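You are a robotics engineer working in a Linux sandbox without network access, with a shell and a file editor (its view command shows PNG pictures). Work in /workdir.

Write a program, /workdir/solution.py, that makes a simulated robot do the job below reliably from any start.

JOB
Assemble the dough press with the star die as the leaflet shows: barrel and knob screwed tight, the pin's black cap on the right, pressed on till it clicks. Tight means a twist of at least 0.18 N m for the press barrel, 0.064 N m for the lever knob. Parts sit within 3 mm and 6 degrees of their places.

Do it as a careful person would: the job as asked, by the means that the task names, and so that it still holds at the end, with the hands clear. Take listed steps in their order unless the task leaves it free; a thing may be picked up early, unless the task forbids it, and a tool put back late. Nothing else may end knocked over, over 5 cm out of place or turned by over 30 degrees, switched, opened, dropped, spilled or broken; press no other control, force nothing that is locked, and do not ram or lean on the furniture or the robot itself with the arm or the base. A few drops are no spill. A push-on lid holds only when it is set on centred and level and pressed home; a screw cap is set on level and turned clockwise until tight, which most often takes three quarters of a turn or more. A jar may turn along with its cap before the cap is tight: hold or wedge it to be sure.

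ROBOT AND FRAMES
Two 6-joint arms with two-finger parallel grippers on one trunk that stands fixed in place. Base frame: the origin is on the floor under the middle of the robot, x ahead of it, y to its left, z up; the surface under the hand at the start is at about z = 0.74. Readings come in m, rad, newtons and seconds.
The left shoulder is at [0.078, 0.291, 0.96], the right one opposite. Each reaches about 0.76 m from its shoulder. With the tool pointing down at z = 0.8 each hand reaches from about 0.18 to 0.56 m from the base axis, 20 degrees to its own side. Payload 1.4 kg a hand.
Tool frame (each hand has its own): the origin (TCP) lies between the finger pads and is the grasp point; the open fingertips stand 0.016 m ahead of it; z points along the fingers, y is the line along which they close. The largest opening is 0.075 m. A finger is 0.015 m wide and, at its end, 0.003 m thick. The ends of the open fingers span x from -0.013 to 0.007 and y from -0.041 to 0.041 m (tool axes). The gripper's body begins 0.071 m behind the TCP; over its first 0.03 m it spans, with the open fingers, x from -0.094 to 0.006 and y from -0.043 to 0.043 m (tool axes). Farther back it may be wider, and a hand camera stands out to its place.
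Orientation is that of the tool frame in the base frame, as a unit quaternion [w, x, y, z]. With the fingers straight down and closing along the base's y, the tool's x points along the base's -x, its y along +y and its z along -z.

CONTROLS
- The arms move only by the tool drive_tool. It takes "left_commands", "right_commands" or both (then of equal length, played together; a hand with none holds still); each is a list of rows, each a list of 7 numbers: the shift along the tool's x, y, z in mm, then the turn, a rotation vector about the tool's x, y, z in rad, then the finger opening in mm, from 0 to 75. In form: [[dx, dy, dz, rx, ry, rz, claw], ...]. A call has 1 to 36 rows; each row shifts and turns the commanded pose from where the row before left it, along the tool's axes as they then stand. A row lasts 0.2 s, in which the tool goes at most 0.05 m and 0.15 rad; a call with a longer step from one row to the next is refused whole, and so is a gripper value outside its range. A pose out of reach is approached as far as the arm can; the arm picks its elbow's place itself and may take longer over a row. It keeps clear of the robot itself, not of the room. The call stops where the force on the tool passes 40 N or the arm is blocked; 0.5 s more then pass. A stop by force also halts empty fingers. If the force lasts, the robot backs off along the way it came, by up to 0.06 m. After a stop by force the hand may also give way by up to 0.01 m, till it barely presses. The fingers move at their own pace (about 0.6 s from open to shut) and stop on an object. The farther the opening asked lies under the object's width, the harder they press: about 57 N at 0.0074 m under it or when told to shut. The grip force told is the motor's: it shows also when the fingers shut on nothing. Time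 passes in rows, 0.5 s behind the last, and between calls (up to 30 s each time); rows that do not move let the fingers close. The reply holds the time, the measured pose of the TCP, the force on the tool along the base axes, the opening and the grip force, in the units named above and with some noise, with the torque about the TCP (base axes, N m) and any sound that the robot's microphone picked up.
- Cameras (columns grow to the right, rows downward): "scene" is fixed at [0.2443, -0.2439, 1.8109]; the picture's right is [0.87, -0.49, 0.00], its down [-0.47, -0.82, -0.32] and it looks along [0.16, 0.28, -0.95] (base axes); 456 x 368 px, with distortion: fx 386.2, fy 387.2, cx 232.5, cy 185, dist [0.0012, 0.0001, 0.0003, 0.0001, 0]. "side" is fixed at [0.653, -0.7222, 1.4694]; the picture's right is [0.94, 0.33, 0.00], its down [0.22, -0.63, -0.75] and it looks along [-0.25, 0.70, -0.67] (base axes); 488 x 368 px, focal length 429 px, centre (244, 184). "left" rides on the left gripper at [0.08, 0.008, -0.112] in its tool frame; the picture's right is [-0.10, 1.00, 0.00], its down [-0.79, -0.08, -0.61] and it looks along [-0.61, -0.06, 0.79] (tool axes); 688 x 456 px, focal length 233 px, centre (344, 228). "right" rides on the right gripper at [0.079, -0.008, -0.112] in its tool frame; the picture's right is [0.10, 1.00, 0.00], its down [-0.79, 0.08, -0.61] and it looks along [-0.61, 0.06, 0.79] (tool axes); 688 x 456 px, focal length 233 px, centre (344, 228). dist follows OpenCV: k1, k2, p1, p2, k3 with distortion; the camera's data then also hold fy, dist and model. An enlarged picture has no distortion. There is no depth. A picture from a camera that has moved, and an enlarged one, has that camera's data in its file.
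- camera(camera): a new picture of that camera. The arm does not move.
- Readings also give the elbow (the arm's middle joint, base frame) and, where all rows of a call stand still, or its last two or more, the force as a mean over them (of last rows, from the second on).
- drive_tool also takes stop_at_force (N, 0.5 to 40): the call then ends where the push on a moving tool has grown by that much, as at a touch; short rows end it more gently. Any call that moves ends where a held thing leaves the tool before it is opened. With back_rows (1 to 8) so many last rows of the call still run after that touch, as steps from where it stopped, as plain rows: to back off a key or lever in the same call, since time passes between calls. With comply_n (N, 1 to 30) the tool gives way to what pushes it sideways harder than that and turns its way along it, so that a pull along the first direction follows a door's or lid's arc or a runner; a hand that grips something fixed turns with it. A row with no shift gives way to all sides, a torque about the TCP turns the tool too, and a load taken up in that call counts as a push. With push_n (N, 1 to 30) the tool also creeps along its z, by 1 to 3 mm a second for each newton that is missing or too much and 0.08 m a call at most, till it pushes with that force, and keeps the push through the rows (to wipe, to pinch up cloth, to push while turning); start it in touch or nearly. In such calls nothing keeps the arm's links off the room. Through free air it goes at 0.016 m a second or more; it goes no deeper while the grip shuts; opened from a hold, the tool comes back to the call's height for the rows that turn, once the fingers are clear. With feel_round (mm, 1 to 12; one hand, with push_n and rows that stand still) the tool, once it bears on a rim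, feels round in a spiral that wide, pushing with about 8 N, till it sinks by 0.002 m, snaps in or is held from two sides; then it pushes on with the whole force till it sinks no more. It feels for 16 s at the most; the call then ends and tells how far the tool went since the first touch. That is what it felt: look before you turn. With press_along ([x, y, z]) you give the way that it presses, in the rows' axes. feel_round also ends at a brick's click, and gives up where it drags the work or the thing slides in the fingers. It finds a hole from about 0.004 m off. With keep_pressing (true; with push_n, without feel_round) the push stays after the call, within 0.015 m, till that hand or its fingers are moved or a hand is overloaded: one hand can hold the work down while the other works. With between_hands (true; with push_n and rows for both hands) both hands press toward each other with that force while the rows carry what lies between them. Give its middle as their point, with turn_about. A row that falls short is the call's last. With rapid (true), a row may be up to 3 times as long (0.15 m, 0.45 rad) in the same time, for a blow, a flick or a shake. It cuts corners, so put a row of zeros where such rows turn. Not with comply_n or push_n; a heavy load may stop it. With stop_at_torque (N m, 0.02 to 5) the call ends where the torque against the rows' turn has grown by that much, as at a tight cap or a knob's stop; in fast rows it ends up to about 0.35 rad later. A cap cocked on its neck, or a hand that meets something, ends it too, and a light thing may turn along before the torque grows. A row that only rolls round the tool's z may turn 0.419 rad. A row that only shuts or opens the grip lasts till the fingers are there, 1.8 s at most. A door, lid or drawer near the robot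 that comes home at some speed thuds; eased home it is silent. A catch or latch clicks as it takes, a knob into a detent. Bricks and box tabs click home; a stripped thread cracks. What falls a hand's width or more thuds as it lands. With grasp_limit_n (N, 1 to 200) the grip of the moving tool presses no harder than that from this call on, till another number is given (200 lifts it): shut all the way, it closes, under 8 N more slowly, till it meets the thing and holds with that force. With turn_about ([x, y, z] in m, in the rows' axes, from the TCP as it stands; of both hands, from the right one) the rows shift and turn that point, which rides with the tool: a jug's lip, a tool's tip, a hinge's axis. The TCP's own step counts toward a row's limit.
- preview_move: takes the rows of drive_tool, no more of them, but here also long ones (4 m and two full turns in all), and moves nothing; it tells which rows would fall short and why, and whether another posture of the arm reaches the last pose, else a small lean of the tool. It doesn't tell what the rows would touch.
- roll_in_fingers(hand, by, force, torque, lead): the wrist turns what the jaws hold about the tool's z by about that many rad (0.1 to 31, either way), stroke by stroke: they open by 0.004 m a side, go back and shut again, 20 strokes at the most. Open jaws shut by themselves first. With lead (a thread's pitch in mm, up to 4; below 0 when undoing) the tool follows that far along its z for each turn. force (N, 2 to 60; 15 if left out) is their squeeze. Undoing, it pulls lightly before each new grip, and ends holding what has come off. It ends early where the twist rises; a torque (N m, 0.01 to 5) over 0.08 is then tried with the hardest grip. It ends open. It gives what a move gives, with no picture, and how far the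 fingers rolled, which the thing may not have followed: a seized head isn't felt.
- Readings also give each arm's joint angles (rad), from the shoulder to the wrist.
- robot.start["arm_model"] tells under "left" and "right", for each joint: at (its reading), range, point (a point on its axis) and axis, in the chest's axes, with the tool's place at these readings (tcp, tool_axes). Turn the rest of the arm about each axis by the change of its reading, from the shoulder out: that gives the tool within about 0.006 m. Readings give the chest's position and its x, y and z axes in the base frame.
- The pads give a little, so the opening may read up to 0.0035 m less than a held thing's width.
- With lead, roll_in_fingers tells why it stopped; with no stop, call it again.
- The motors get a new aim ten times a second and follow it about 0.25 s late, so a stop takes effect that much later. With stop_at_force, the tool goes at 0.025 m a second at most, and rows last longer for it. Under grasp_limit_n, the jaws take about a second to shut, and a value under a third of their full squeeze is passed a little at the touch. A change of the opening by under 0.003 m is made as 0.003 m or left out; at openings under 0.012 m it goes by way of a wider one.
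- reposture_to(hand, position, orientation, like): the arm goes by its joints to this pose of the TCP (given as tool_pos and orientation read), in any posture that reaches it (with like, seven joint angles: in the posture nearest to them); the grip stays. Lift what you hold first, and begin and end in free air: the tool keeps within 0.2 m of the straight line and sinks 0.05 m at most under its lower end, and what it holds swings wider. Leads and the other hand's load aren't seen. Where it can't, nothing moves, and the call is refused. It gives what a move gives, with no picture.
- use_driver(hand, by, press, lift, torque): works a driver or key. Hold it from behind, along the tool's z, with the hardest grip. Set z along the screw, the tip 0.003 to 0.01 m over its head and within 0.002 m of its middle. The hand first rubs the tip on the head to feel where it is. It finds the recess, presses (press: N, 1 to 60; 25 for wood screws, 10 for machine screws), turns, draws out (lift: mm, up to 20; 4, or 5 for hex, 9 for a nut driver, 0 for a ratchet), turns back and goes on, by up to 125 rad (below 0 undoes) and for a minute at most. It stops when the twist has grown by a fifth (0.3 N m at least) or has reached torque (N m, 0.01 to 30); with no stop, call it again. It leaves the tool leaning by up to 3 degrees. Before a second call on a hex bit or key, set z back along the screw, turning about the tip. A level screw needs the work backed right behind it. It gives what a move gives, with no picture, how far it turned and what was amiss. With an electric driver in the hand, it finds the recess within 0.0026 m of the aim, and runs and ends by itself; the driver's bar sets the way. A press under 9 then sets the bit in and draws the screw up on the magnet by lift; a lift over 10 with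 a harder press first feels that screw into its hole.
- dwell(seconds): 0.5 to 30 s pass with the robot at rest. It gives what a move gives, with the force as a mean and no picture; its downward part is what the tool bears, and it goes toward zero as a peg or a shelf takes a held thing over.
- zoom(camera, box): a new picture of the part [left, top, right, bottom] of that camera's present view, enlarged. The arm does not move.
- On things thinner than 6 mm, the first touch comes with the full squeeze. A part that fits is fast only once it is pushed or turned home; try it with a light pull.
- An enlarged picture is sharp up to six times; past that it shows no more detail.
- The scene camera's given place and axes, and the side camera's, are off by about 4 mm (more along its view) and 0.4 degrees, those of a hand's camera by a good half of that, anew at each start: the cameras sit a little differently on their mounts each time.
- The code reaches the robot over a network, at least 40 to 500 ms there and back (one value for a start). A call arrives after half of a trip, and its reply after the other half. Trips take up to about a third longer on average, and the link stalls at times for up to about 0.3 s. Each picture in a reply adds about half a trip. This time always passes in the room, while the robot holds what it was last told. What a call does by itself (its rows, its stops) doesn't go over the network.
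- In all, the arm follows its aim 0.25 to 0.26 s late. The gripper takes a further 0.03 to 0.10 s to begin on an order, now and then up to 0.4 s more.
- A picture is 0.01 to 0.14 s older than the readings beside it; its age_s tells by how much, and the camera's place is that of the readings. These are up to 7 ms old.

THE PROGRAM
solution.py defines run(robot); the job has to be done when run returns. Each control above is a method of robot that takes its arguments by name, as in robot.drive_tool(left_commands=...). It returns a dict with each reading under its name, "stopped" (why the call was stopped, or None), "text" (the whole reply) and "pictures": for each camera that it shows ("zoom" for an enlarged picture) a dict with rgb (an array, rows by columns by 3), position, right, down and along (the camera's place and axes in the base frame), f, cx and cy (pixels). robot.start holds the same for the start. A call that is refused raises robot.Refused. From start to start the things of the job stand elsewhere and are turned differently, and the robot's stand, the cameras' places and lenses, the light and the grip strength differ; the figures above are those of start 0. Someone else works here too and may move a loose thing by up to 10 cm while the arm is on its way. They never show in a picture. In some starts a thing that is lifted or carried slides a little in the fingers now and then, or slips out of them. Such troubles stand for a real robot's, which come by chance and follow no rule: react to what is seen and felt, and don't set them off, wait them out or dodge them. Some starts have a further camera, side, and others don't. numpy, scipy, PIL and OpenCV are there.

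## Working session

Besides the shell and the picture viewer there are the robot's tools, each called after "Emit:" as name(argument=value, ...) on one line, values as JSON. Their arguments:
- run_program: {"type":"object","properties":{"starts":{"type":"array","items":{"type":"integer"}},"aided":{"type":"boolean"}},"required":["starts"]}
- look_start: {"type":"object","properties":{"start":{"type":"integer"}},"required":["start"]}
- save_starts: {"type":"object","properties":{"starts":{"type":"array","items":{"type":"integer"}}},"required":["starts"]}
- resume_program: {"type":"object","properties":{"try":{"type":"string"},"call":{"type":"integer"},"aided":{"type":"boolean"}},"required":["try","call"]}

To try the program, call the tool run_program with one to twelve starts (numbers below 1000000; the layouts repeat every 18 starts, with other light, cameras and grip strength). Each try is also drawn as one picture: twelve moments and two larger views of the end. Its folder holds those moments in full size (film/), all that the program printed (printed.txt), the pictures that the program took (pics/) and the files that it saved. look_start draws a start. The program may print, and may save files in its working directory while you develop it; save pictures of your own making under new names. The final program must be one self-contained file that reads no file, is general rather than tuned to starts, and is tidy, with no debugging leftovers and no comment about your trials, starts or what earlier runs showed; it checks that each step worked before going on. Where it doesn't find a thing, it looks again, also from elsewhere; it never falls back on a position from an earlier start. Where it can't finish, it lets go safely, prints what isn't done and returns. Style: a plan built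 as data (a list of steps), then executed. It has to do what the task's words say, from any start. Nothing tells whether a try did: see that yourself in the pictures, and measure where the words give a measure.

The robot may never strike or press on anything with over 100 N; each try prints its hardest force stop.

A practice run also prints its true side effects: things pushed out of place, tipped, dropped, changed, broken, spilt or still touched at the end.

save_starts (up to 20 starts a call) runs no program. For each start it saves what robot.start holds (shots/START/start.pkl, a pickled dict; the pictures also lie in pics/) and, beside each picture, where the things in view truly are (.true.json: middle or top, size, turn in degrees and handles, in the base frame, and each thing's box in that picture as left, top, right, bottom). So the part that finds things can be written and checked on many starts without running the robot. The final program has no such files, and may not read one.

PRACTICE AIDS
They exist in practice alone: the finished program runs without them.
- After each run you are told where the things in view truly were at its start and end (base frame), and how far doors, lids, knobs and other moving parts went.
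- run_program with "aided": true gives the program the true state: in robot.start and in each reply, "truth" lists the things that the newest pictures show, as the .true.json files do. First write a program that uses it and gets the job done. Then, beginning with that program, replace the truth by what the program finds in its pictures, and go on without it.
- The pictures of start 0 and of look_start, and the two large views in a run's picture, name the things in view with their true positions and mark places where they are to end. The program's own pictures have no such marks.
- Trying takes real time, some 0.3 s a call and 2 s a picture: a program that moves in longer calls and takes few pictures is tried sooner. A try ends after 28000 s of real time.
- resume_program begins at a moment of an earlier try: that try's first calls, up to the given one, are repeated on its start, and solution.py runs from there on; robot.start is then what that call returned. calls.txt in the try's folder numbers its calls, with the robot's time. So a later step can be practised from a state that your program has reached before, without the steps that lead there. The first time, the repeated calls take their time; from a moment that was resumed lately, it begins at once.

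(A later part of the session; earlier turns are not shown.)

Emit:
run_program(starts=[18,19,20,21,22,23,24,25,26], aided=true)

```text
start 18: the program ran to its end; ended at 18 s after 27 calls; force stops 0; side effects: none; picture: runs/027_start18/film.png
truly, at the start (base frame, m): press stand middle [0.488, 0.072, 0.837], turned -90.0 degrees; catch dish middle [0.634, 0.193, 0.751], turned 121.0 degrees; star die middle [0.325, -0.003, 0.747], turned 147.0 degrees; press piston middle [0.591, -0.231, 0.777], turned -70.0 degrees; press lever middle [0.308, 0.255, 0.756], turned 178.0 degrees; pivot pin middle [0.418, 0.216, 0.78], turned 63.0 degrees; press barrel middle [0.585, -0.085, 0.766], turned 24.0 degrees; pin cap middle [0.438, -0.213, 0.749], turned -80.0 degrees; lever knob middle [0.456, -0.069, 0.757], turned 126.0 degrees; salt dough tub middle [0.358, -0.38, 0.771], turned -78.0 degrees; pin block middle [0.418, 0.216, 0.762], turned -117.0 degrees; brown carton left bottom flap middle [0.323, -0.565, 0.748], turned to 0.0 degrees (shut 90.0, open 0.0); brown carton front bottom flap middle [0.319, -0.595, 0.742], turned to 0.0 degrees (shut 90.0, open 0.0); brown carton left wall middle [0.403, -0.565, 0.748], turned to 2.0 degrees (shut 90.0, open 0.0); play colour box middle [0.483, -0.375, 0.765], turned -97.0 degrees; brown carton middle [0.403, -0.595, 0.742], turned -90.0 degrees
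truly, at the end (base frame, m): press stand middle [0.488, 0.072, 0.837], turned -90.0 degrees; catch dish middle [0.634, 0.193, 0.751], turned 121.0 degrees; star die middle [0.325, -0.003, 0.747], turned 147.0 degrees; press piston middle [0.591, -0.231, 0.777], turned -70.0 degrees; press lever middle [0.308, 0.255, 0.756], turned 178.0 degrees; pivot pin middle [0.418, 0.216, 0.78], turned 63.0 degrees; press barrel middle [0.585, -0.085, 0.766], turned 24.0 degrees; pin cap middle [0.438, -0.213, 0.749], turned -80.0 degrees; lever knob middle [0.456, -0.069, 0.757], turned 126.0 degrees; door lever middle [0.088, 0.522, 1.021], turned to -0.0 degrees (shut 0.0, open 40.0); noodle die middle [0.328, -0.15, 0.747], turned 90.0 degrees; pin block middle [0.418, 0.216, 0.762], turned -117.0 degrees; salt dough tub middle [0.358, -0.38, 0.771], turned -78.0 degrees
truly, parts that move: brown carton left bottom flap turns from 90 (shut) to 0 (open) degrees: 0 at the start, 0 to 0 on the way, 0 at the end; brown carton front bottom flap turns from 90 (shut) to 0 (open) degrees: 0 at the start, 0 to 0 on the way, 0 at the end; brown carton left wall turns from 90 (shut) to 0 (open) degrees: 2 at the start, 2 to 2 on the way, 2 at the end; door lever turns from 0 (shut) to 40 (open) degrees: -0 at the start, -0 to -0 on the way, -0 at the end

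start 19: the program ran to its end; ended at 18 s after 27 calls; force stops 0; side effects: none; picture: runs/027_start19/film.png
truly, at the start (base frame, m): press stand middle [0.475, 0.034, 0.837], turned 99.0 degrees; catch dish middle [0.369, 0.203, 0.751], turned -66.0 degrees; star die middle [0.374, -0.11, 0.747], turned -88.0 degrees; press piston middle [0.279, -0.129, 0.777], turned -38.0 degrees; press lever middle [0.538, 0.266, 0.756], turned 66.0 degrees; pivot pin middle [0.526, 0.178, 0.78], turned 108.0 degrees; press barrel middle [0.596, -0.103, 0.766], turned -134.0 degrees; pin cap middle [0.547, -0.211, 0.749], turned 101.0 degrees; lever knob middle [0.437, -0.109, 0.757], turned -138.0 degrees; salt dough tub middle [0.358, -0.43, 0.771], turned -78.0 degrees; brown carton left bottom flap middle [0.323, -0.615, 0.748], turned to 0.0 degrees (shut 90.0, open 0.0); brown carton front bottom flap middle [0.319, -0.645, 0.742], turned to 0.0 degrees (shut 90.0, open 0.0); play colour box middle [0.483, -0.425, 0.765], turned -97.0 degrees; brown carton left wall middle [0.403, -0.615, 0.748], turned to 2.0 degrees (shut 90.0, open 0.0); pin block middle [0.526, 0.178, 0.762], turned -72.0 degrees; brown carton middle [0.403, -0.645, 0.742], turned -90.0 degrees
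truly, at the end (base frame, m): press stand middle [0.475, 0.034, 0.837], turned 99.0 degrees; catch dish middle [0.369, 0.203, 0.751], turned -66.0 degrees; star die middle [0.374, -0.11, 0.747], turned -88.0 degrees; press piston middle [0.279, -0.129, 0.777], turned -38.0 degrees; press lever middle [0.538, 0.266, 0.756], turned 66.0 degrees; pivot pin middle [0.526, 0.178, 0.78], turned 108.0 degrees; press barrel middle [0.596, -0.103, 0.766], turned -134.0 degrees; pin cap middle [0.547, -0.211, 0.749], turned 101.0 degrees; lever knob middle [0.437, -0.109, 0.757], turned -138.0 degrees; door lever middle [0.088, 0.472, 1.021], turned to -0.0 degrees (shut 0.0, open 40.0); noodle die middle [0.328, -0.2, 0.747], turned 90.0 degrees; salt dough tub middle [0.358, -0.43, 0.771], turned -78.0 degrees; door middle [-0.2, 0.472, 0.999], turned to 0.0 degrees (shut 0.0, open 100.0)
truly, parts that move: brown carton left bottom flap turns from 90 (shut) to 0 (open) degrees: 0 at the start, 0 to 0 on the way, 0 at the end; brown carton front bottom flap turns from 90 (shut) to 0 (open) degrees: 0 at the start, 0 to 0 on the way, 0 at the end; brown carton left wall turns from 90 (shut) to 0 (open) degrees: 2 at the start, 2 to 2 on the way, 2 at the end; door lever turns from 0 (shut) to 40 (open) degrees: -0 at the start, -0 to -0 on the way, -0 at the end; door turns from 0 (shut) to 100 (open) degrees: 0 at the start, 0 to 0 on the way, 0 at the end

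start 20: the program ran to its end; ended at 8 s after 27 calls; force stops 0; side effects: none; picture: runs/027_start20/film.png
truly, at the start (base frame, m): press stand middle [0.55, -0.004, 0.837], turned -80.0 degrees; catch dish middle [0.351, 0.069, 0.751], turned 118.0 degrees; star die middle [0.347, -0.071, 0.747], turned -156.0 degrees; press piston middle [0.545, -0.242, 0.777], turned 45.0 degrees; press lever middle [0.465, 0.244, 0.756], turned 18.0 degrees; pivot pin middle [0.601, 0.148, 0.78], turned 118.0 degrees; press barrel middle [0.647, -0.137, 0.766], turned -109.0 degrees; pin cap middle [0.512, -0.161, 0.749], turned 43.0 degrees; lever knob middle [0.427, -0.135, 0.757], turned 18.0 degrees; noodle die middle [0.378, -0.2, 0.747], turned 90.0 degrees; door lever middle [0.138, 0.472, 1.021], turned to -0.0 degrees (shut 0.0, open 40.0); salt dough tub middle [0.408, -0.43, 0.771], turned -78.0 degrees; pin block middle [0.601, 0.148, 0.762], turned -62.0 degrees; play colour box middle [0.533, -0.425, 0.765], turned -97.0 degrees
truly, at the end (base frame, m): press stand middle [0.55, -0.004, 0.837], turned -80.0 degrees; catch dish middle [0.351, 0.069, 0.751], turned 118.0 degrees; star die middle [0.347, -0.071, 0.747], turned -156.0 degrees; press piston middle [0.545, -0.242, 0.777], turned 45.0 degrees; press lever middle [0.465, 0.244, 0.756], turned 18.0 degrees; pivot pin middle [0.601, 0.148, 0.78], turned 118.0 degrees; press barrel middle [0.647, -0.137, 0.766], turned -109.0 degrees; pin cap middle [0.512, -0.161, 0.749], turned 43.0 degrees; lever knob middle [0.427, -0.135, 0.757], turned 18.0 degrees; door lever middle [0.138, 0.472, 1.021], turned to -0.0 degrees (shut 0.0, open 40.0); noodle die middle [0.378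, -0.2, 0.747], turned 90.0 degrees; door middle [-0.15, 0.472, 0.999], turned to 0.0 degrees (shut 0.0, open 100.0)
truly, parts that move: door lever turns from 0 (shut) to 40 (open) degrees: -0 at the start, -0 to -0 on the way, -0 at the end; door turns from 0 (shut) to 100 (open) degrees: 0 at the start, 0 to 0 on the way, 0 at the end

start 21: the program ran to its end; ended at 10 s after 27 calls; force stops 0; side effects: none; picture: runs/027_start21/film.png
truly, at the start (base frame, m): press stand middle [0.518, 0.049, 0.837], turned 86.0 degrees; catch dish middle [0.299, 0.258, 0.751], turned -52.0 degrees; star die middle [0.318, 0.065, 0.747], turned 30.0 degrees; press piston middle [0.567, -0.22, 0.777], turned -67.0 degrees; press lever middle [0.495, 0.332, 0.756], turned 63.0 degrees; pivot pin middle [0.374, 0.16, 0.78], turned 116.0 degrees; press barrel middle [0.509, -0.116, 0.766], turned 118.0 degrees; pin cap middle [0.389, -0.137, 0.749], turned 30.0 degrees; lever knob middle [0.369, -0.064, 0.757], turned -17.0 degrees; salt dough tub middle [0.358, -0.38, 0.771], turned -78.0 degrees; pin block middle [0.374, 0.16, 0.762], turned -64.0 degrees; brown carton left bottom flap middle [0.323, -0.565, 0.748], turned to 0.0 degrees (shut 90.0, open 0.0); brown carton front bottom flap middle [0.319, -0.595, 0.742], turned to 0.0 degrees (shut 90.0, open 0.0); brown carton left wall middle [0.403, -0.565, 0.748], turned to 2.0 degrees (shut 90.0, open 0.0); play colour box middle [0.483, -0.375, 0.765], turned -97.0 degrees; brown carton middle [0.403, -0.595, 0.742], turned -90.0 degrees
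truly, at the end (base frame, m): press stand middle [0.518, 0.049, 0.837], turned 86.0 degrees; catch dish middle [0.299, 0.258, 0.751], turned -52.0 degrees; star die middle [0.318, 0.065, 0.747], turned 30.0 degrees; press piston middle [0.567, -0.22, 0.777], turned -67.0 degrees; press lever middle [0.495, 0.332, 0.756], turned 63.0 degrees; pivot pin middle [0.374, 0.16, 0.78], turned 116.0 degrees; press barrel middle [0.509, -0.116, 0.766], turned 118.0 degrees; pin cap middle [0.389, -0.137, 0.749], turned 30.0 degrees; lever knob middle [0.369, -0.064, 0.757], turned -17.0 degrees; noodle die middle [0.328, -0.15, 0.747], turned 90.0 degrees; door lever middle [0.088, 0.522, 1.021], turned to -0.0 degrees (shut 0.0, open 40.0); pin block middle [0.374, 0.16, 0.762], turned -64.0 degrees; salt dough tub middle [0.358, -0.38, 0.771], turned -78.0 degrees
truly, parts that move: brown carton left bottom flap turns from 90 (shut) to 0 (open) degrees: 0 at the start, 0 to 0 on the way, 0 at the end; brown carton front bottom flap turns from 90 (shut) to 0 (open) degrees: 0 at the start, 0 to 0 on the way, 0 at the end; brown carton left wall turns from 90 (shut) to 0 (open) degrees: 2 at the start, 2 to 2 on the way, 2 at the end; door lever turns from 0 (shut) to 40 (open) degrees: -0 at the start, -0 to -0 on the way, -0 at the end

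start 22: the program ran to its end; ended at 20 s after 27 calls; force stops 0; side effects: none; picture: runs/027_start22/film.png
truly, at the start (base frame, m): 
truly, at the end (base frame, m):

start 23: the program ran to its end; ended at 16 s after 27 calls; force stops 0; side effects: none; picture: runs/027_start23/film.png
truly, at the start (base frame, m): press stand middle [0.507, 0.091, 0.837], turned -93.0 degrees; catch dish middle [0.288, 0.168, 0.751], turned 102.0 degrees; star die middle [0.462, -0.161, 0.747], turned 91.0 degrees; press piston middle [0.406, 0.219, 0.777], turned 180.0 degrees; press lever middle [0.346, 0.335, 0.756], turned 97.0 degrees; pivot pin middle [0.515, 0.202, 0.78], turned 117.0 degrees; press barrel middle [0.588, -0.067, 0.766], turned 136.0 degrees; pin cap middle [0.397, -0.179, 0.749], turned -41.0 degrees; lever knob middle [0.466, -0.089, 0.757], turned 25.0 degrees; noodle die middle [0.328, -0.15, 0.747], turned 90.0 degrees; pin block middle [0.515, 0.202, 0.762], turned -63.0 degrees; salt dough tub middle [0.358, -0.38, 0.771], turned -78.0 degrees; play colour box middle [0.483, -0.375, 0.765], turned -97.0 degrees
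truly, at the end (base frame, m): press stand middle [0.507, 0.091, 0.837], turned -93.0 degrees; catch dish middle [0.288, 0.168, 0.751], turned 102.0 degrees; star die middle [0.462, -0.161, 0.747], turned 91.0 degrees; press piston middle [0.406, 0.219, 0.777], turned 180.0 degrees; press lever middle [0.346, 0.335, 0.756], turned 97.0 degrees; pivot pin middle [0.515, 0.202, 0.78], turned 117.0 degrees; press barrel middle [0.588, -0.067, 0.766], turned 136.0 degrees; pin cap middle [0.397, -0.179, 0.749], turned -41.0 degrees; lever knob middle [0.466, -0.089, 0.757], turned 25.0 degrees; noodle die middle [0.328, -0.15, 0.747], turned 90.0 degrees; door lever middle [0.089, 0.522, 1.021], turned to -0.0 degrees (shut 0.0, open 40.0); salt dough tub middle [0.358, -0.38, 0.771], turned -78.0 degrees
truly, parts that move: door lever turns from 0 (shut) to 40 (open) degrees: -0 at the start, -0 to -0 on the way, -0 at the end

start 24: the program ran to its end; ended at 11 s after 27 calls; force stops 0; side effects: none; picture: runs/027_start24/film.png
truly, at the start (base frame, m): press stand middle [0.607, 0.071, 0.837], turned -8.0 degrees; catch dish middle [0.379, 0.309, 0.751], turned -139.0 degrees; star die middle [0.426, 0.034, 0.747], turned -83.0 degrees; press piston middle [0.455, -0.087, 0.777], turned -39.0 degrees; press lever middle [0.534, 0.272, 0.756], turned -60.0 degrees; pivot pin middle [0.443, 0.152, 0.78], turned 107.0 degrees; press barrel middle [0.587, -0.157, 0.766], turned -179.0 degrees; pin cap middle [0.444, -0.229, 0.749], turned 132.0 degrees; lever knob middle [0.454, -0.175, 0.757], turned 73.0 degrees; salt dough tub middle [0.408, -0.43, 0.771], turned -78.0 degrees; pin block middle [0.443, 0.152, 0.762], turned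 -73.0 degrees; brown carton left bottom flap middle [0.373, -0.615, 0.748], turned to 0.0 degrees (shut 90.0, open 0.0); brown carton front bottom flap middle [0.369, -0.645, 0.742], turned to 0.0 degrees (shut 90.0, open 0.0); brown carton left wall middle [0.453, -0.615, 0.748], turned to 2.0 degrees (shut 90.0, open 0.0); play colour box middle [0.533, -0.425, 0.765], turned -97.0 degrees; door lever middle [0.139, 0.472, 1.021], turned to -0.0 degrees (shut 0.0, open 40.0)
truly, at the end (base frame, m): press stand middle [0.607, 0.071, 0.837], turned -8.0 degrees; catch dish middle [0.379, 0.309, 0.751], turned -139.0 degrees; star die middle [0.426, 0.034, 0.747], turned -83.0 degrees; press piston middle [0.455, -0.087, 0.777], turned -39.0 degrees; press lever middle [0.534, 0.272, 0.756], turned -60.0 degrees; pivot pin middle [0.443, 0.152, 0.78], turned 107.0 degrees; press barrel middle [0.587, -0.157, 0.766], turned -179.0 degrees; pin cap middle [0.444, -0.229, 0.749], turned 132.0 degrees; lever knob middle [0.454, -0.175, 0.757], turned 73.0 degrees; door lever middle [0.139, 0.472, 1.021], turned to -0.0 degrees (shut 0.0, open 40.0); noodle die middle [0.378, -0.2, 0.747], turned 90.0 degrees; door middle [-0.15, 0.472, 0.999], turned to 0.0 degrees (shut 0.0, open 100.0); pin block middle [0.443, 0.152, 0.762], turned -73.0 degrees
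truly, parts that move: brown carton left bottom flap turns from 90 (shut) to 0 (open) degrees: 0 at the start, 0 to 0 on the way, 0 at the end; brown carton front bottom flap turns from 90 (shut) to 0 (open) degrees: 0 at the start, 0 to 0 on the way, 0 at the end; brown carton left wall turns from 90 (shut) to 0 (open) degrees: 2 at the start, 2 to 2 on the way, 2 at the end; door lever turns from 0 (shut) to 40 (open) degrees: -0 at the start, -0 to -0 on the way, -0 at the end; door turns from 0 (shut) to 100 (open) degrees: 0 at the start, 0 to 0 on the way, 0 at the end

start 25: the program ran to its end; ended at 8 s after 27 calls; force stops 0; side effects: none; picture: runs/027_start25/film.png
truly, at the start (base frame, m): press stand middle [0.496, 0.088, 0.837], turned -88.0 degrees; catch dish middle [0.326, 0.317, 0.751], turned -92.0 degrees; star die middle [0.31, -0.022, 0.747], turned 122.0 degrees; press piston middle [0.44, -0.127, 0.777], turned 175.0 degrees; press lever middle [0.445, 0.376, 0.756], turned 55.0 degrees; pivot pin middle [0.544, 0.265, 0.78], turned 51.0 degrees; press barrel middle [0.528, -0.045, 0.775], turned 87.0 degrees; pin cap middle [0.443, -0.027, 0.749], turned -164.0 degrees; lever knob middle [0.382, -0.013, 0.757], turned 116.0 degrees; noodle die middle [0.328, -0.1, 0.747], turned 90.0 degrees; salt dough tub middle [0.358, -0.33, 0.771], turned -78.0 degrees; pin block middle [0.544, 0.265, 0.762], turned -129.0 degrees; play colour box middle [0.483, -0.325, 0.765], turned -97.0 degrees
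truly, at the end (base frame, m): press stand middle [0.496, 0.088, 0.837], turned -88.0 degrees; catch dish middle [0.326, 0.317, 0.751], turned -92.0 degrees; star die middle [0.31, -0.022, 0.747], turned 122.0 degrees; press piston middle [0.44, -0.127, 0.777], turned 175.0 degrees; press lever middle [0.445, 0.376, 0.756], turned 55.0 degrees; pivot pin middle [0.544, 0.265, 0.78], turned 51.0 degrees; press barrel middle [0.528, -0.045, 0.775], turned 87.0 degrees; pin cap middle [0.443, -0.027, 0.749], turned -164.0 degrees; lever knob middle [0.382, -0.013, 0.757], turned 116.0 degrees; noodle die middle [0.328, -0.1, 0.747], turned 90.0 degrees; salt dough tub middle [0.358, -0.33, 0.771], turned -78.0 degrees

start 26: the program ran to its end; ended at 7 s after 27 calls; force stops 0; side effects: none; picture: runs/027_start26/film.png
truly, at the start (base frame, m): press stand middle [0.415, 0.034, 0.837], turned -86.0 degrees; catch dish middle [0.565, 0.154, 0.751], turned -156.0 degrees; star die middle [0.231, -0.042, 0.747], turned -17.0 degrees; press piston middle [0.439, -0.247, 0.777], turned 77.0 degrees; press lever middle [0.329, 0.262, 0.756], turned 123.0 degrees; pivot pin middle [0.367, 0.137, 0.78], turned 86.0 degrees; press barrel middle [0.507, -0.102, 0.766], turned 127.0 degrees; pin cap middle [0.363, -0.151, 0.749], turned -131.0 degrees; lever knob middle [0.337, -0.084, 0.757], turned -167.0 degrees; pin block middle [0.367, 0.137, 0.762], turned -94.0 degrees; noodle die middle [0.278, -0.2, 0.747], turned 90.0 degrees; salt dough tub middle [0.308, -0.43, 0.771], turned -78.0 degrees; play colour box middle [0.433, -0.425, 0.765], turned -97.0 degrees; door lever middle [0.038, 0.472, 1.021], turned to -0.0 degrees (shut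 0.0, open 40.0); dough press leaflet middle [0.716, -0.175, 0.873], turned -90.0 degrees
truly, at the end (base frame, m): press stand middle [0.415, 0.034, 0.837], turned -86.0 degrees; catch dish middle [0.565, 0.154, 0.751], turned -156.0 degrees; star die middle [0.231, -0.042, 0.747], turned -17.0 degrees; press piston middle [0.439, -0.247, 0.777], turned 77.0 degrees; press lever middle [0.329, 0.262, 0.756], turned 123.0 degrees; pivot pin middle [0.367, 0.137, 0.78], turned 86.0 degrees; press barrel middle [0.507, -0.102, 0.766], turned 127.0 degrees; pin cap middle [0.363, -0.151, 0.749], turned -131.0 degrees; lever knob middle [0.337, -0.084, 0.757], turned -167.0 degrees; noodle die middle [0.278, -0.2, 0.747], turned 90.0 degrees; door lever middle [0.038, 0.472, 1.021], turned to -0.0 degrees (shut 0.0, open 40.0); pin block middle [0.367, 0.137, 0.762], turned -94.0 degrees; salt dough tub middle [0.308, -0.43, 0.771], turned -78.0 degrees
truly, parts that move: door lever turns from 0 (shut) to 40 (open) degrees: -0 at the start, -0 to -0 on the way, -0 at the end
```

```bash
cd /workdir; ls; wc -l src/* exp/* tools/*; ls runs
```

```text
exp
pics
runs
shots
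solution.py
src
start0
tools
view
   100 src/a_head.py
    52 src/b_kin.py
   169 src/c_shapes.py
   130 src/d_parts.py
   248 src/e_vision.py
   196 src/f_arms.py
   212 src/g_cell.py
   143 src/h_survey.py
   140 src/i_grips.py
   101 src/j_handle.py
    84 src/k_steps.py
     5 exp/base.py
    37 exp/calib.py
    79 exp/dev.py
    50 exp/e1.py
    49 exp/e10.py
    45 exp/e11.py
    14 exp/e12.py
    25 exp/e2.py
    45 exp/e3.py
    23 exp/e4.py
    30 exp/e5.py
     6 exp/e6.py
    28 exp/e7.py
    17 exp/e8.py
    40 exp/e9.py
    61 exp/steps.py
    21 tools/am.py
    74 tools/bp.py
    10 tools/build.py
    23 tools/dims.pkl
   138 tools/err.pkl
    10 tools/lay.py
    10 tools/lay2.py
     4 tools/lib.py
    21 tools/m1.py
     4 tools/m2.py
    12 tools/m3.py
    11 tools/m4.py
    13 tools/m5.py
     7 tools/m6.py
    25 tools/m7.py
    14 tools/mont.py
    13 tools/ortho.py
    10 tools/raw.py
     9 tools/refit.py
    12 tools/t1.py
    31 tools/t10.py
     9 tools/t11.py
     5 tools/t12.py
    16 tools/t13.py
    26 tools/t14.py
    32 tools/t15.py
    23 tools/t2.py
    27 tools/t3.py
    15 tools/t4.py
    21 tools/t5.py
    58 tools/t6.py
    14 tools/t7.py
    25 tools/t8.py
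    15 tools/t9.py
  2887 total
002_start0
003_start0
003_start1
003_start6
004_start0
005_start0
005_start11
005_start5
006_start13
006_start4
007_start0
008_start0
009_start0
010_start0
011_start0
011_start7
012_start0
013_start7
014_start7
015_start5
015_start7
016_start4
017_start13
017_start14
018_start5
018_start7
019_start7
020_start7
021_start7
022_start7
023_start7
024_start7
025_start7
026_start7
027_start18
027_start19
027_start20
027_start21
027_start22
027_start23
027_start24
027_start25
027_start26
```

```bash
cd /workdir; cat src/a_head.py src/b_kin.py src/c_shapes.py src/d_parts.py
```

```text
"""Assembles the dough press. Lengths are in millimetres, angles in radians, poses are 4x4 matrices."""
import itertools

import cv2
import numpy as np
from scipy.ndimage import maximum_filter1d, median_filter, minimum_filter1d
from scipy.spatial import ConvexHull
from scipy.spatial.distance import cdist
from scipy.spatial.transform import Rotation

TABLE_Z = 740.0
EX, EY, EZ = np.eye(3)
DEG = np.pi / 180


class Trouble(Exception):
    """A step did not work."""


# ---------------------------------------------------------------- poses

def unit(v):
    v = np.asarray(v, float)
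    return v / np.maximum(np.linalg.norm(v, axis=-1, keepdims=True), 1e-12)


def pose(rotation=None, place=(0, 0, 0)):
    out = np.eye(4)
    if rotation is not None:
        out[:3, :3] = rotation
    out[:3, 3] = place
    return out


def shift(x=0.0, y=0.0, z=0.0):
    return pose(None, (x, y, z))


def turn(axis, angle=1.0):
    return pose(cv2.Rodrigues(np.asarray(axis, float) * angle)[0])


def turns(axis, angles):
    """A stack of turns about one unit axis."""
    angles, cross = np.asarray(angles, float)[..., None, None], np.zeros((4, 4))
    cross[:3, :3] = np.cross(np.eye(3), axis)
    return np.eye(4) + np.sin(angles) * cross + (1 - np.cos(angles)) * cross @ cross


def invert(a):
    return pose(a[:3, :3].T, -a[:3, :3].T @ a[:3, 3])


def carry(a, points):
    points = np.asarray(points, float)
    return points @ np.swapaxes(a[..., :3, :3], -1, -2) + (a[:, None, :3, 3] if a.ndim > 2 else a[:3, 3])


def rotvec(a):
    return Rotation.from_matrix(a[:3, :3]).as_rotvec()


def step_pose(v):
    """Pose of a shift v[:3] and a rotation vector v[3:]."""
    return pose(turn(v[3:6])[:3, :3], v[:3])


def step_between(a, b):
    d = invert(a) @ b
    return np.r_[d[:3, 3], rotvec(d)]


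def blend(a, b, share):
    return a @ step_pose(step_between(a, b) * share)


def yaw_of(a):
    return np.arctan2(a[1, 0], a[0, 0])


def wrap(angle):
    return (angle + np.pi) % (2 * np.pi) - np.pi


def angle_between(u, v):
    return np.arccos(np.clip(unit(u) @ unit(v), -1, 1))


def swing(u, v):
    """The least rotation that takes direction u to direction v."""
    return turn(unit(np.cross(u, v)), angle_between(u, v))


def on_table(x, y, yaw=0.0):
    return shift(x, y, TABLE_Z) @ turn(EZ, yaw)


def down(yaw=0.0, pitch=0.0, lean=0.0):
    """Tool pointing down with its body toward yaw; pitch swings the fingers that way, lean to the left of it."""
    return turn(EZ, yaw) @ turn(EX, lean) @ turn(EY, np.pi - pitch)


# ---------------------------------------------------------------- arm kinematics

SIDES = {"left": 1, "right": -1}
JOINT_LOW = np.array([-2.55, -1.536, -1.536, -1.536, -1.536, -2.059])
JOINT_HIGH = np.array([2.55, 2.059, 1.483, 1.536, 1.536, 2.059])
JOINT_AXES = np.array([EZ, EY, EY, EY, EZ, EX])
LINKS = np.array([[60, 0, 960], [20, 0, 0], [0, 0, 264], [245, 0, 60], [74, 0, 0], [0, 0, 0]], float)
WRIST_TO_TOOL = pose([[0, 0, 1], [0, 1, 0], [-1, 0, 0]], (166.3, 0, -44.0))


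def joint_frames(hand, joints):
    """The frames behind each of the six joints, then the tool; joints may be a stack."""
    frames, frame = [], shift(y=300 * SIDES[hand])
    for link, axis, angle in zip(LINKS, JOINT_AXES, np.transpose(joints)):
        frame = frame @ shift(*link) @ turns(axis, angle)
        frames.append(frame)
    return frames + [frame @ WRIST_TO_TOOL]


def tool_at(hand, joints):
    return joint_frames(hand, joints)[-1]


def joints_for(hand, tool):
    """Joint angles of the elbow-up posture for a tool pose or a stack of them; nan beyond the arm's length."""
    wrist = tool @ invert(WRIST_TO_TOOL)
    x, y, z = (wrist[..., :3, 3] - [60, 300 * SIDES[hand], 960]).T
    base = np.arctan2(y, x)
    r = turns(EZ, -base) @ wrist
    pitch, roll = np.arctan2(-r[..., 2, 0], r[..., 0, 0]), np.arctan2(-r[..., 1, 2], r[..., 1, 1])
    yaw = np.arcsin(np.clip(r[..., 1, 0], -1, 1))
    out, up = np.hypot(x, y) - 20 - 74 * np.cos(pitch), z + 74 * np.sin(pitch)
    upper, fore, span = 264.0, np.hypot(245, 60), np.hypot(out, up)
    with np.errstate(invalid="ignore"):
        shoulder = np.arctan2(out, up) - np.arccos((upper ** 2 + span ** 2 - fore ** 2) / (2 * upper * span))
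        elbow = np.arccos((span ** 2 - upper ** 2 - fore ** 2) / (2 * upper * fore)) - np.arctan2(245, 60)
    return np.stack([base, shoulder, elbow, wrap(pitch - shoulder - elbow), yaw, roll], -1)


def joint_room(joints):
    """How far the nearest joint is from its end; a nearly straight elbow or folded wrist counts as near its end."""
    rooms = np.minimum(joints - JOINT_LOW, JOINT_HIGH - joints).min(-1)
    rooms = np.minimum(rooms, np.minimum(0.5 * (joints[..., 2] + 1.1), 1.35 - np.abs(joints[..., 4])))
    return np.nan_to_num(rooms, nan=-1.0)


def jacobian(hand, joints, point):
    """Speed of a point that rides with the tool (m) and the tool's turning, for each joint's speed."""
    axes = [(frame[:3, :3] @ axis, frame[:3, 3]) for frame, axis in zip(joint_frames(hand, joints), JOINT_AXES)]
    return np.array([np.r_[np.cross(axis, point - origin) / 1000, axis] for axis, origin in axes]).T


# ---------------------------------------------------------------- shapes

ROOMY = 25.0


def along_line(a, b, step):
    n = max(int(np.linalg.norm(b - a) / step), 1)
    return a + ((np.arange(n) + 0.5) / n)[:, None] * (b - a), np.tile(unit(b - a), (n, 1))


def along_circle(radius, step):
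    n = max(int(2 * np.pi * radius / step), 12)
    a = (np.arange(n) + 0.5) * 2 * np.pi / n
    return radius * np.c_[np.cos(a), np.sin(a), 0 * a], np.c_[-np.sin(a), np.cos(a), 0 * a]


def points_as_balls(points, radius=0.0):
    return np.c_[points, np.full(len(points), radius)]


class Convex:
    """The hull of some corners; it hides and blocks things but has no edges to look for."""
    smooth = False

    def __init__(self, paint, corners):
        self.paint, self.corners = paint, np.array(corners, float)
        planes = ConvexHull(self.corners).equations
        self.planes = planes[np.unique(planes.round(4) + 0.0, axis=0, return_index=True)[1]]

    def hit(self, eye, rays):
        rate, height = rays @ self.planes[:, :3].T, self.planes[:, :3] @ eye + self.planes[:, 3]
        t = -height / np.where(np.abs(rate) < 1e-9, 1e-9, rate)
        enter, leave = np.where(rate < -1e-9, t, 0).max(1), np.where(rate < -1e-9, np.inf, t).min(1)
        return np.where(enter < leave, enter, np.inf)

    def distance(self, points):
        return (points @ self.planes[:, :3].T + self.planes[:, 3]).max(1)

    def edges(self, eye, step):
        return []


class Block(Convex):
    """A box with slightly rounded edges."""

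    def __init__(self, paint, x, y, z, rounding=0.5, plain=False):
        self.paint, self.rounding, self.plain = paint, rounding, plain
        self.low, self.high = np.array([x, y, z], float).T
        self.corners = np.array(list(itertools.product(x, y, z)), float)
        self.planes = np.r_[np.c_[np.eye(3), -self.high], np.c_[-np.eye(3), self.low]]

    def distance(self, points):
        d = np.maximum(self.low - points, points - self.high)
        return np.linalg.norm(np.maximum(d, 0), axis=1) + np.minimum(d.max(1), 0)

    def balls(self):
        sides = [(a, b) for a, b in itertools.combinations(self.corners, 2) if (a != b).sum() == 1]
        return points_as_balls(np.concatenate([self.corners] + [along_line(a, b, 14)[0] for a, b in sides]))

    def edges(self, eye, step):
        out, core = [], (self.low + self.rounding, self.high - self.rounding)
        for k, i, j in itertools.product(range(3), (0, 1), (0, 1)) if not self.plain else ():
            u, v = (k + 1) % 3, (k + 2) % 3
            a, outward = core[0].copy(), np.zeros(3)
            a[u], a[v], outward[u], outward[v] = core[i][u], core[j][v], 2 * i - 1, 2 * j - 1
            b = a.copy()
            b[k] = core[1][k]
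            facing = (eye - a)[[u, v]] * outward[[u, v]] > 0
            if not facing.any():
                continue
            if not facing.all():
                across = np.cross(np.eye(3)[k], eye - a)
                outward = across * np.sign(across @ outward)
            points, tangents = along_line(a, b, step)
            out.append((points + self.rounding * unit(outward), tangents))
        return out


class Turned:
    """A body of revolution about its frame's z. The profile lists (radius, z); rims names those that show.

    A smooth one shows its rims only against the background.
    """

    def __init__(self, paint, profile, frame=None, rims=None, smooth=False):
        self.paint, self.profile, self.smooth = paint, np.array(profile, float), smooth
        self.frame = np.eye(4) if frame is None else frame
        self.back = invert(self.frame)
        self.rims = self.profile if rims is None else self.profile[list(rims)]
        self.spans = list(zip(self.profile, np.roll(self.profile, -1, 0)))
        self.radius, self.z = self.profile[:, 0].max(), (self.profile[:, 1].min(), self.profile[:, 1].max())
        r = self.radius
        self.corners = carry(self.frame, list(itertools.product((-r, r), (-r, r), self.z)))

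    def hit(self, eye, rays):
        o, d = carry(self.back, eye), rays @ self.back[:3, :3].T
        dd, od, oo = (d[:, :2] ** 2).sum(1), d[:, :2] @ o[:2], o[:2] @ o[:2]
        nearest = np.full(len(d), np.inf)
        with np.errstate(all="ignore"):
            for (r0, z0), (r1, z1) in self.spans:
                if z0 == z1:
                    t = (z0 - o[2]) / d[:, 2]
                    square = oo + 2 * od * t + dd * t * t
                    found = [(t, (square - r0 * r0) * (square - r1 * r1) <= 0)]
                else:
                    slope = (r1 - r0) / (z1 - z0)
                    r, dr = r0 + slope * (o[2] - z0), slope * d[:, 2]
                    a, b, c = dd - dr * dr, od - r * dr, oo - r * r
                    root = np.sqrt(b * b - a * c)
                    found = [(t, (o[2] + t * d[:, 2] - z0) * (o[2] + t * d[:, 2] - z1) <= 0)
                             for t in ((-b - root) / a, (-b + root) / a)]
                for t, within in found:
                    nearest = np.where(within & (t > 0) & (t < nearest), t, nearest)
        return nearest

    def distance(self, points):
        p = carry(self.back, points)
        d = np.c_[np.hypot(p[:, 0], p[:, 1]) - self.radius, np.maximum(self.z[0] - p[:, 2], p[:, 2] - self.z[1])]
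        return np.linalg.norm(np.maximum(d, 0), axis=1) + np.minimum(d.max(1), 0)

    def balls(self):
        heights = np.linspace(*self.z, 2 + int((self.z[1] - self.z[0]) / 20))
        return points_as_balls(carry(self.frame, np.concatenate([along_circle(self.radius, 12)[0] + z * EZ for z in heights])))

    def edges(self, eye, step):
        o, out = carry(self.back, eye), []
        for r, z in self.rims:
            if r > 0:
                points, tangents = along_circle(r, step)
                out.append((points + z * EZ, tangents))
        for (r0, z0), (r1, z1) in self.spans:
            if z1 - z0 < 2 or r0 == 0:
                continue
            cos = (r0 + (r1 - r0) / (z1 - z0) * (o[2] - z0)) / max(np.hypot(o[0], o[1]), 1e-6)
            for sign in (-1, 1) if abs(cos) < 1 else ():
                a = np.arctan2(o[1], o[0]) + sign * np.arccos(cos)
                radial = np.array([np.cos(a), np.sin(a), 0])
                out.append(along_line(r0 * radial + z0 * EZ, r1 * radial + z1 * EZ, step))
        return [(carry(self.frame, p), t @ self.frame[:3, :3].T) for p, t in out]


class Body:
    """Shapes at a pose."""

    def __init__(self, shapes, at):
        self.shapes, self.at = shapes, at

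    def corners(self):
        return carry(self.at, np.concatenate([shape.corners for shape in self.shapes]))

    def balls(self):
        return carry_balls(self.at, np.concatenate([shape.balls() for shape in self.shapes]))

    def gaps(self, balls):
        """The free space between each ball and the body, as far as it is small."""
        points, out = carry(invert(self.at), balls[:, :3]), np.full(len(balls), ROOMY)
        for shape in self.shapes:
            reach = balls[:, 3:] + ROOMY
            near = np.flatnonzero(((points > shape.corners.min(0) - reach) & (points < shape.corners.max(0) + reach)).all(1))
            if len(near):
                out[near] = np.minimum(out[near], shape.distance(points[near]) - balls[near, 3])
        return out


def carry_balls(at, balls):
    centres = carry(at, balls[:, :3])
    return np.concatenate([centres, np.broadcast_to(balls[:, 3:], centres.shape[:-1] + (1,))], -1)


# ---------------------------------------------------------------- the parts and the hand

# The stand's frame lies under the middle of its base, with y toward the post and x to the leaflet's right.
BASE_TOP, NECK_TOP, SLOT_FLOOR, POST_TOP = 19.6, 83.9, 168.5, 194.0
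NECK_Y, POST_Y, POST_HALF, SLOT_HALF, SLOT_END = -7.8, (61.6, 97.2), 20.3, 8.45, 89.8
PIVOT = np.array([0, 77.8, 179.5])
STUD = np.array([0, -69.8, 22.0])

# Each loose part has its frame under the middle of its foot, with z along its axis.
SHAPES = {
    "stand": [Block("wood", (-55, 55), (-107.5, 107.5), (2.7, BASE_TOP), 2.0),
              Block("wood", (-20.1, 20.1), POST_Y, (BASE_TOP, SLOT_FLOOR), 1.2),
              Block("wood", (-POST_HALF, -SLOT_HALF), POST_Y, (SLOT_FLOOR, POST_TOP), 0.8),
              Block("wood", (SLOT_HALF, POST_HALF), POST_Y, (SLOT_FLOOR, POST_TOP), 0.8),
              Block("wood", (-SLOT_HALF, SLOT_HALF), (SLOT_END, POST_Y[1]), (SLOT_FLOOR, POST_TOP)),
              Block("white", (-30.9, 30.9), (-38.6, POST_Y[0]), (60, 71.9)),
              Turned("white", [(14.8, 71.9), (21.9, 71.9), (21.9, 83), (16.5, NECK_TOP), (14.8, 82.4)], shift(y=NECK_Y), (2, 4)),
              Block("white", (28.5, 35.5), (-39.5, 26.5), (BASE_TOP, 25.6), plain=True),
              Block("white", (-35.5, -28.5), (-39.5, 26.5), (BASE_TOP, 25.6), plain=True),
              Block("white", (-28.5, 28.5), (20.3, 26.5), (BASE_TOP, 25.6), plain=True)],
    "dish": [Turned("rust", [(0, 0), (26.8, 0), (27, 21.4), (24.9, 21.4), (24.9, 2.5), (0, 2.5)], rims=(1, 2, 3))],
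    "die": [Turned("yellow", [(0, 0), (14.4, 0), (14.4, 6), (21.5, 6), (21.5, 14), (20.5, 15), (0, 15)], rims=(3, 4, 5))],
    "barrel": [Turned("blue", [(22.8, 0), (27, 0), (27, 22), (24.6, 25), (24.6, 69.7), (18, 69.7), (18, 20), (22.8, 20)],
                      rims=(0, 1, 4, 5))],
    "piston": [Turned("white", [(0, 0), (16, 0), (17.4, 1.5), (17.4, 42), (12.1, 42), (12.1, 72), (9, 75), (0, 75)],
                      rims=(1, 2, 3, 5, 6))],
    "lever": [Block("green", (-7.95, 7.95), (-84, 84), (0, STUD[2]), 0.9),
              Turned("steel", [(0, 0), (3.9, 0), (3.9, 10.7), (0, 10.7)], shift(*STUD), (2,))],
    "pin": [Turned("steel", [(0, 0), (2.5, 0), (4, 1.5), (4, 54.8), (0, 54.8)], rims=(1, 2)),
            Turned("orange", [(0, 54.8), (10.9, 54.8), (10.9, 68), (9.1, 70), (0, 70)])],
    "cap": [Turned("black", [(0, 0), (9.8, 0), (10.8, 1), (10.8, 16.1), (9, 18.1), (0, 18.1)], rims=(1, 2, 3, 4))],
    "knob": [Turned("red", [(0, 0), (8.8, 0), (14.7, 5.4), (17.1, 12.3), (17.1, 21.3), (14.9, 28.2), (9.2, 33.3), (0, 33.3)],
                    smooth=True)],
    "block": [Block("wood", (-22, 22), (-22, 22), (0, 44.7), 1.0)],
}
SHAPES["noodle die"] = [Turned("purple", SHAPES["die"][0].profile, rims=(3, 4, 5))]


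def lying(height, middle, tilt=90):
    return shift(z=height) @ turn(EY, tilt * DEG) @ shift(z=-middle)


def upside_down(height):
    return shift(z=height) @ turn(EX, np.pi)


# The ways in which each thing can rest on a level surface, with its middle over the origin; the usual ones first.
UPRIGHT, IN_BLOCK = np.eye(4), shift(z=5)
RESTS = {
    "stand": [UPRIGHT],
    "dish": [UPRIGHT],
    "die": [UPRIGHT],
    "barrel": [UPRIGHT, lying(25.5, 35, 93)],
    "piston": [UPRIGHT],
    "lever": [UPRIGHT],
    "pin": [IN_BLOCK],
    "cap": [UPRIGHT],
    "knob": [UPRIGHT],
    "block": [UPRIGHT],
    "noodle die": [UPRIGHT],
}


def is_round(name, at):
    """Whether a thing at this pose looks the same from all sides."""
    return isinstance(SHAPES[name][0], Turned) and abs(at[2, 2]) > 0.99


# Where each part ends, in the stand's frame.
SEATS = {
    "dish": shift(0, -7, BASE_TOP),
    "die": shift(0, NECK_Y, NECK_TOP - 6),
    "barrel": shift(0, NECK_Y, 74.2),
    "piston": shift(0, NECK_Y, NECK_TOP + 9),
    "lever": shift(0, SLOT_END - 84, SLOT_FLOOR),
    "pin": shift(*PIVOT) @ turn(EY, -90 * DEG) @ shift(z=POST_HALF - 54.8),
    "cap": shift(*PIVOT) @ turn(EY, 90 * DEG) @ shift(z=POST_HALF),
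    "knob": shift(0, SLOT_END - 84, SLOT_FLOOR) @ shift(*STUD),
}

# Sections of a finger: z, its x from and to, and its thickness at these two edges.
FINGER = np.array([(16, -6.5, 5.5, 3, 3), (-19, -40, 6, 6, 14), (-43, -86, 6, 10, 26), (-66, -92, 6, 14, 33)], float)
HAND_BALLS = np.array([(x, y, -80, 18) for x in (-82, -57, -32, -7) for y in (-34, -11, 11, 34)]
                      + [(-75, y, -95, 22) for y in (-14, 14)] + [(-44, 0, z, 38) for z in (-110, -140, -170)]
                      + [(x, 0, -122, 14) for x in (5, 25, 45, 65)] + [(88, 0, -123, 27)], float)


def finger_section(z):
    low, high, thin, thick = [np.interp(-z, -FINGER[:, 0], column) for column in FINGER[:, 1:].T]
    return np.array([(low, 0, z), (high, 0, z), (high, thick, z), (low, thin, z)])


def finger_skin():
    points = []
    for z in (16, 10, 4, -3, -11, -21, -33, -45, -56, -66):
        corners = finger_section(z)
        for a, b in zip(corners, np.roll(corners, -1, 0)):
            points += list(np.linspace(a, b, 1 + int(np.linalg.norm(b - a) / (11 - z / 8)), endpoint=False))
    return np.array(points)


FINGER_SKIN = finger_skin()


def hand_balls(gap):
    """Balls that cover the hand, in the tool frame, with its fingers this far apart."""
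    skin = np.c_[FINGER_SKIN + [0, gap / 2, 0], np.clip(-FINGER_SKIN[:, 2] / 20, 0, 3)]
    return np.r_[skin, skin * [1, -1, 1, 1], HAND_BALLS]


def hand_shapes(gap):
    """The hand as far as it hides things from its own camera."""
    pieces = [np.r_[finger_section(a), finger_section(b)] + [0, gap / 2, 0] for a, b in zip(FINGER[:, 0], FINGER[1:, 0])]
    return ([Convex("hand", piece * [1, sign, 1]) for sign in (-1, 1) for piece in pieces]
            + [Block("hand", (-96, 8), (-48, 48), (-101, -64), plain=True)])


def link_balls(frames):
    """Balls that cover the links, for a stack of joint frames."""
    local = [(1, [(0, 0, z, 48) for z in (130, 200, 264)]), (2, [(x, 0, 55, 50) for x in (50, 115, 180, 245)]),
             (3, [(40, 0, 40, 48), (74, 0, 65, 48), (74, 0, 0, 45)])]
    return np.concatenate([carry_balls(frames[i], np.array(balls, float)) for i, balls in local], -2)


# The robot's own plate and pole, and the wall with its door on the left.
ROOM = Body([Block("hand", (-60, 145), (-410, 410), (840, 897)), Block("hand", (-35, 35), (-35, 35), (897, 1500)),
             Block("white", (-400, 1000), (480, 600), (0, 1800)), Block("white", (-400, 220), (435, 600), (980, 1060))],
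            np.eye(4))
```

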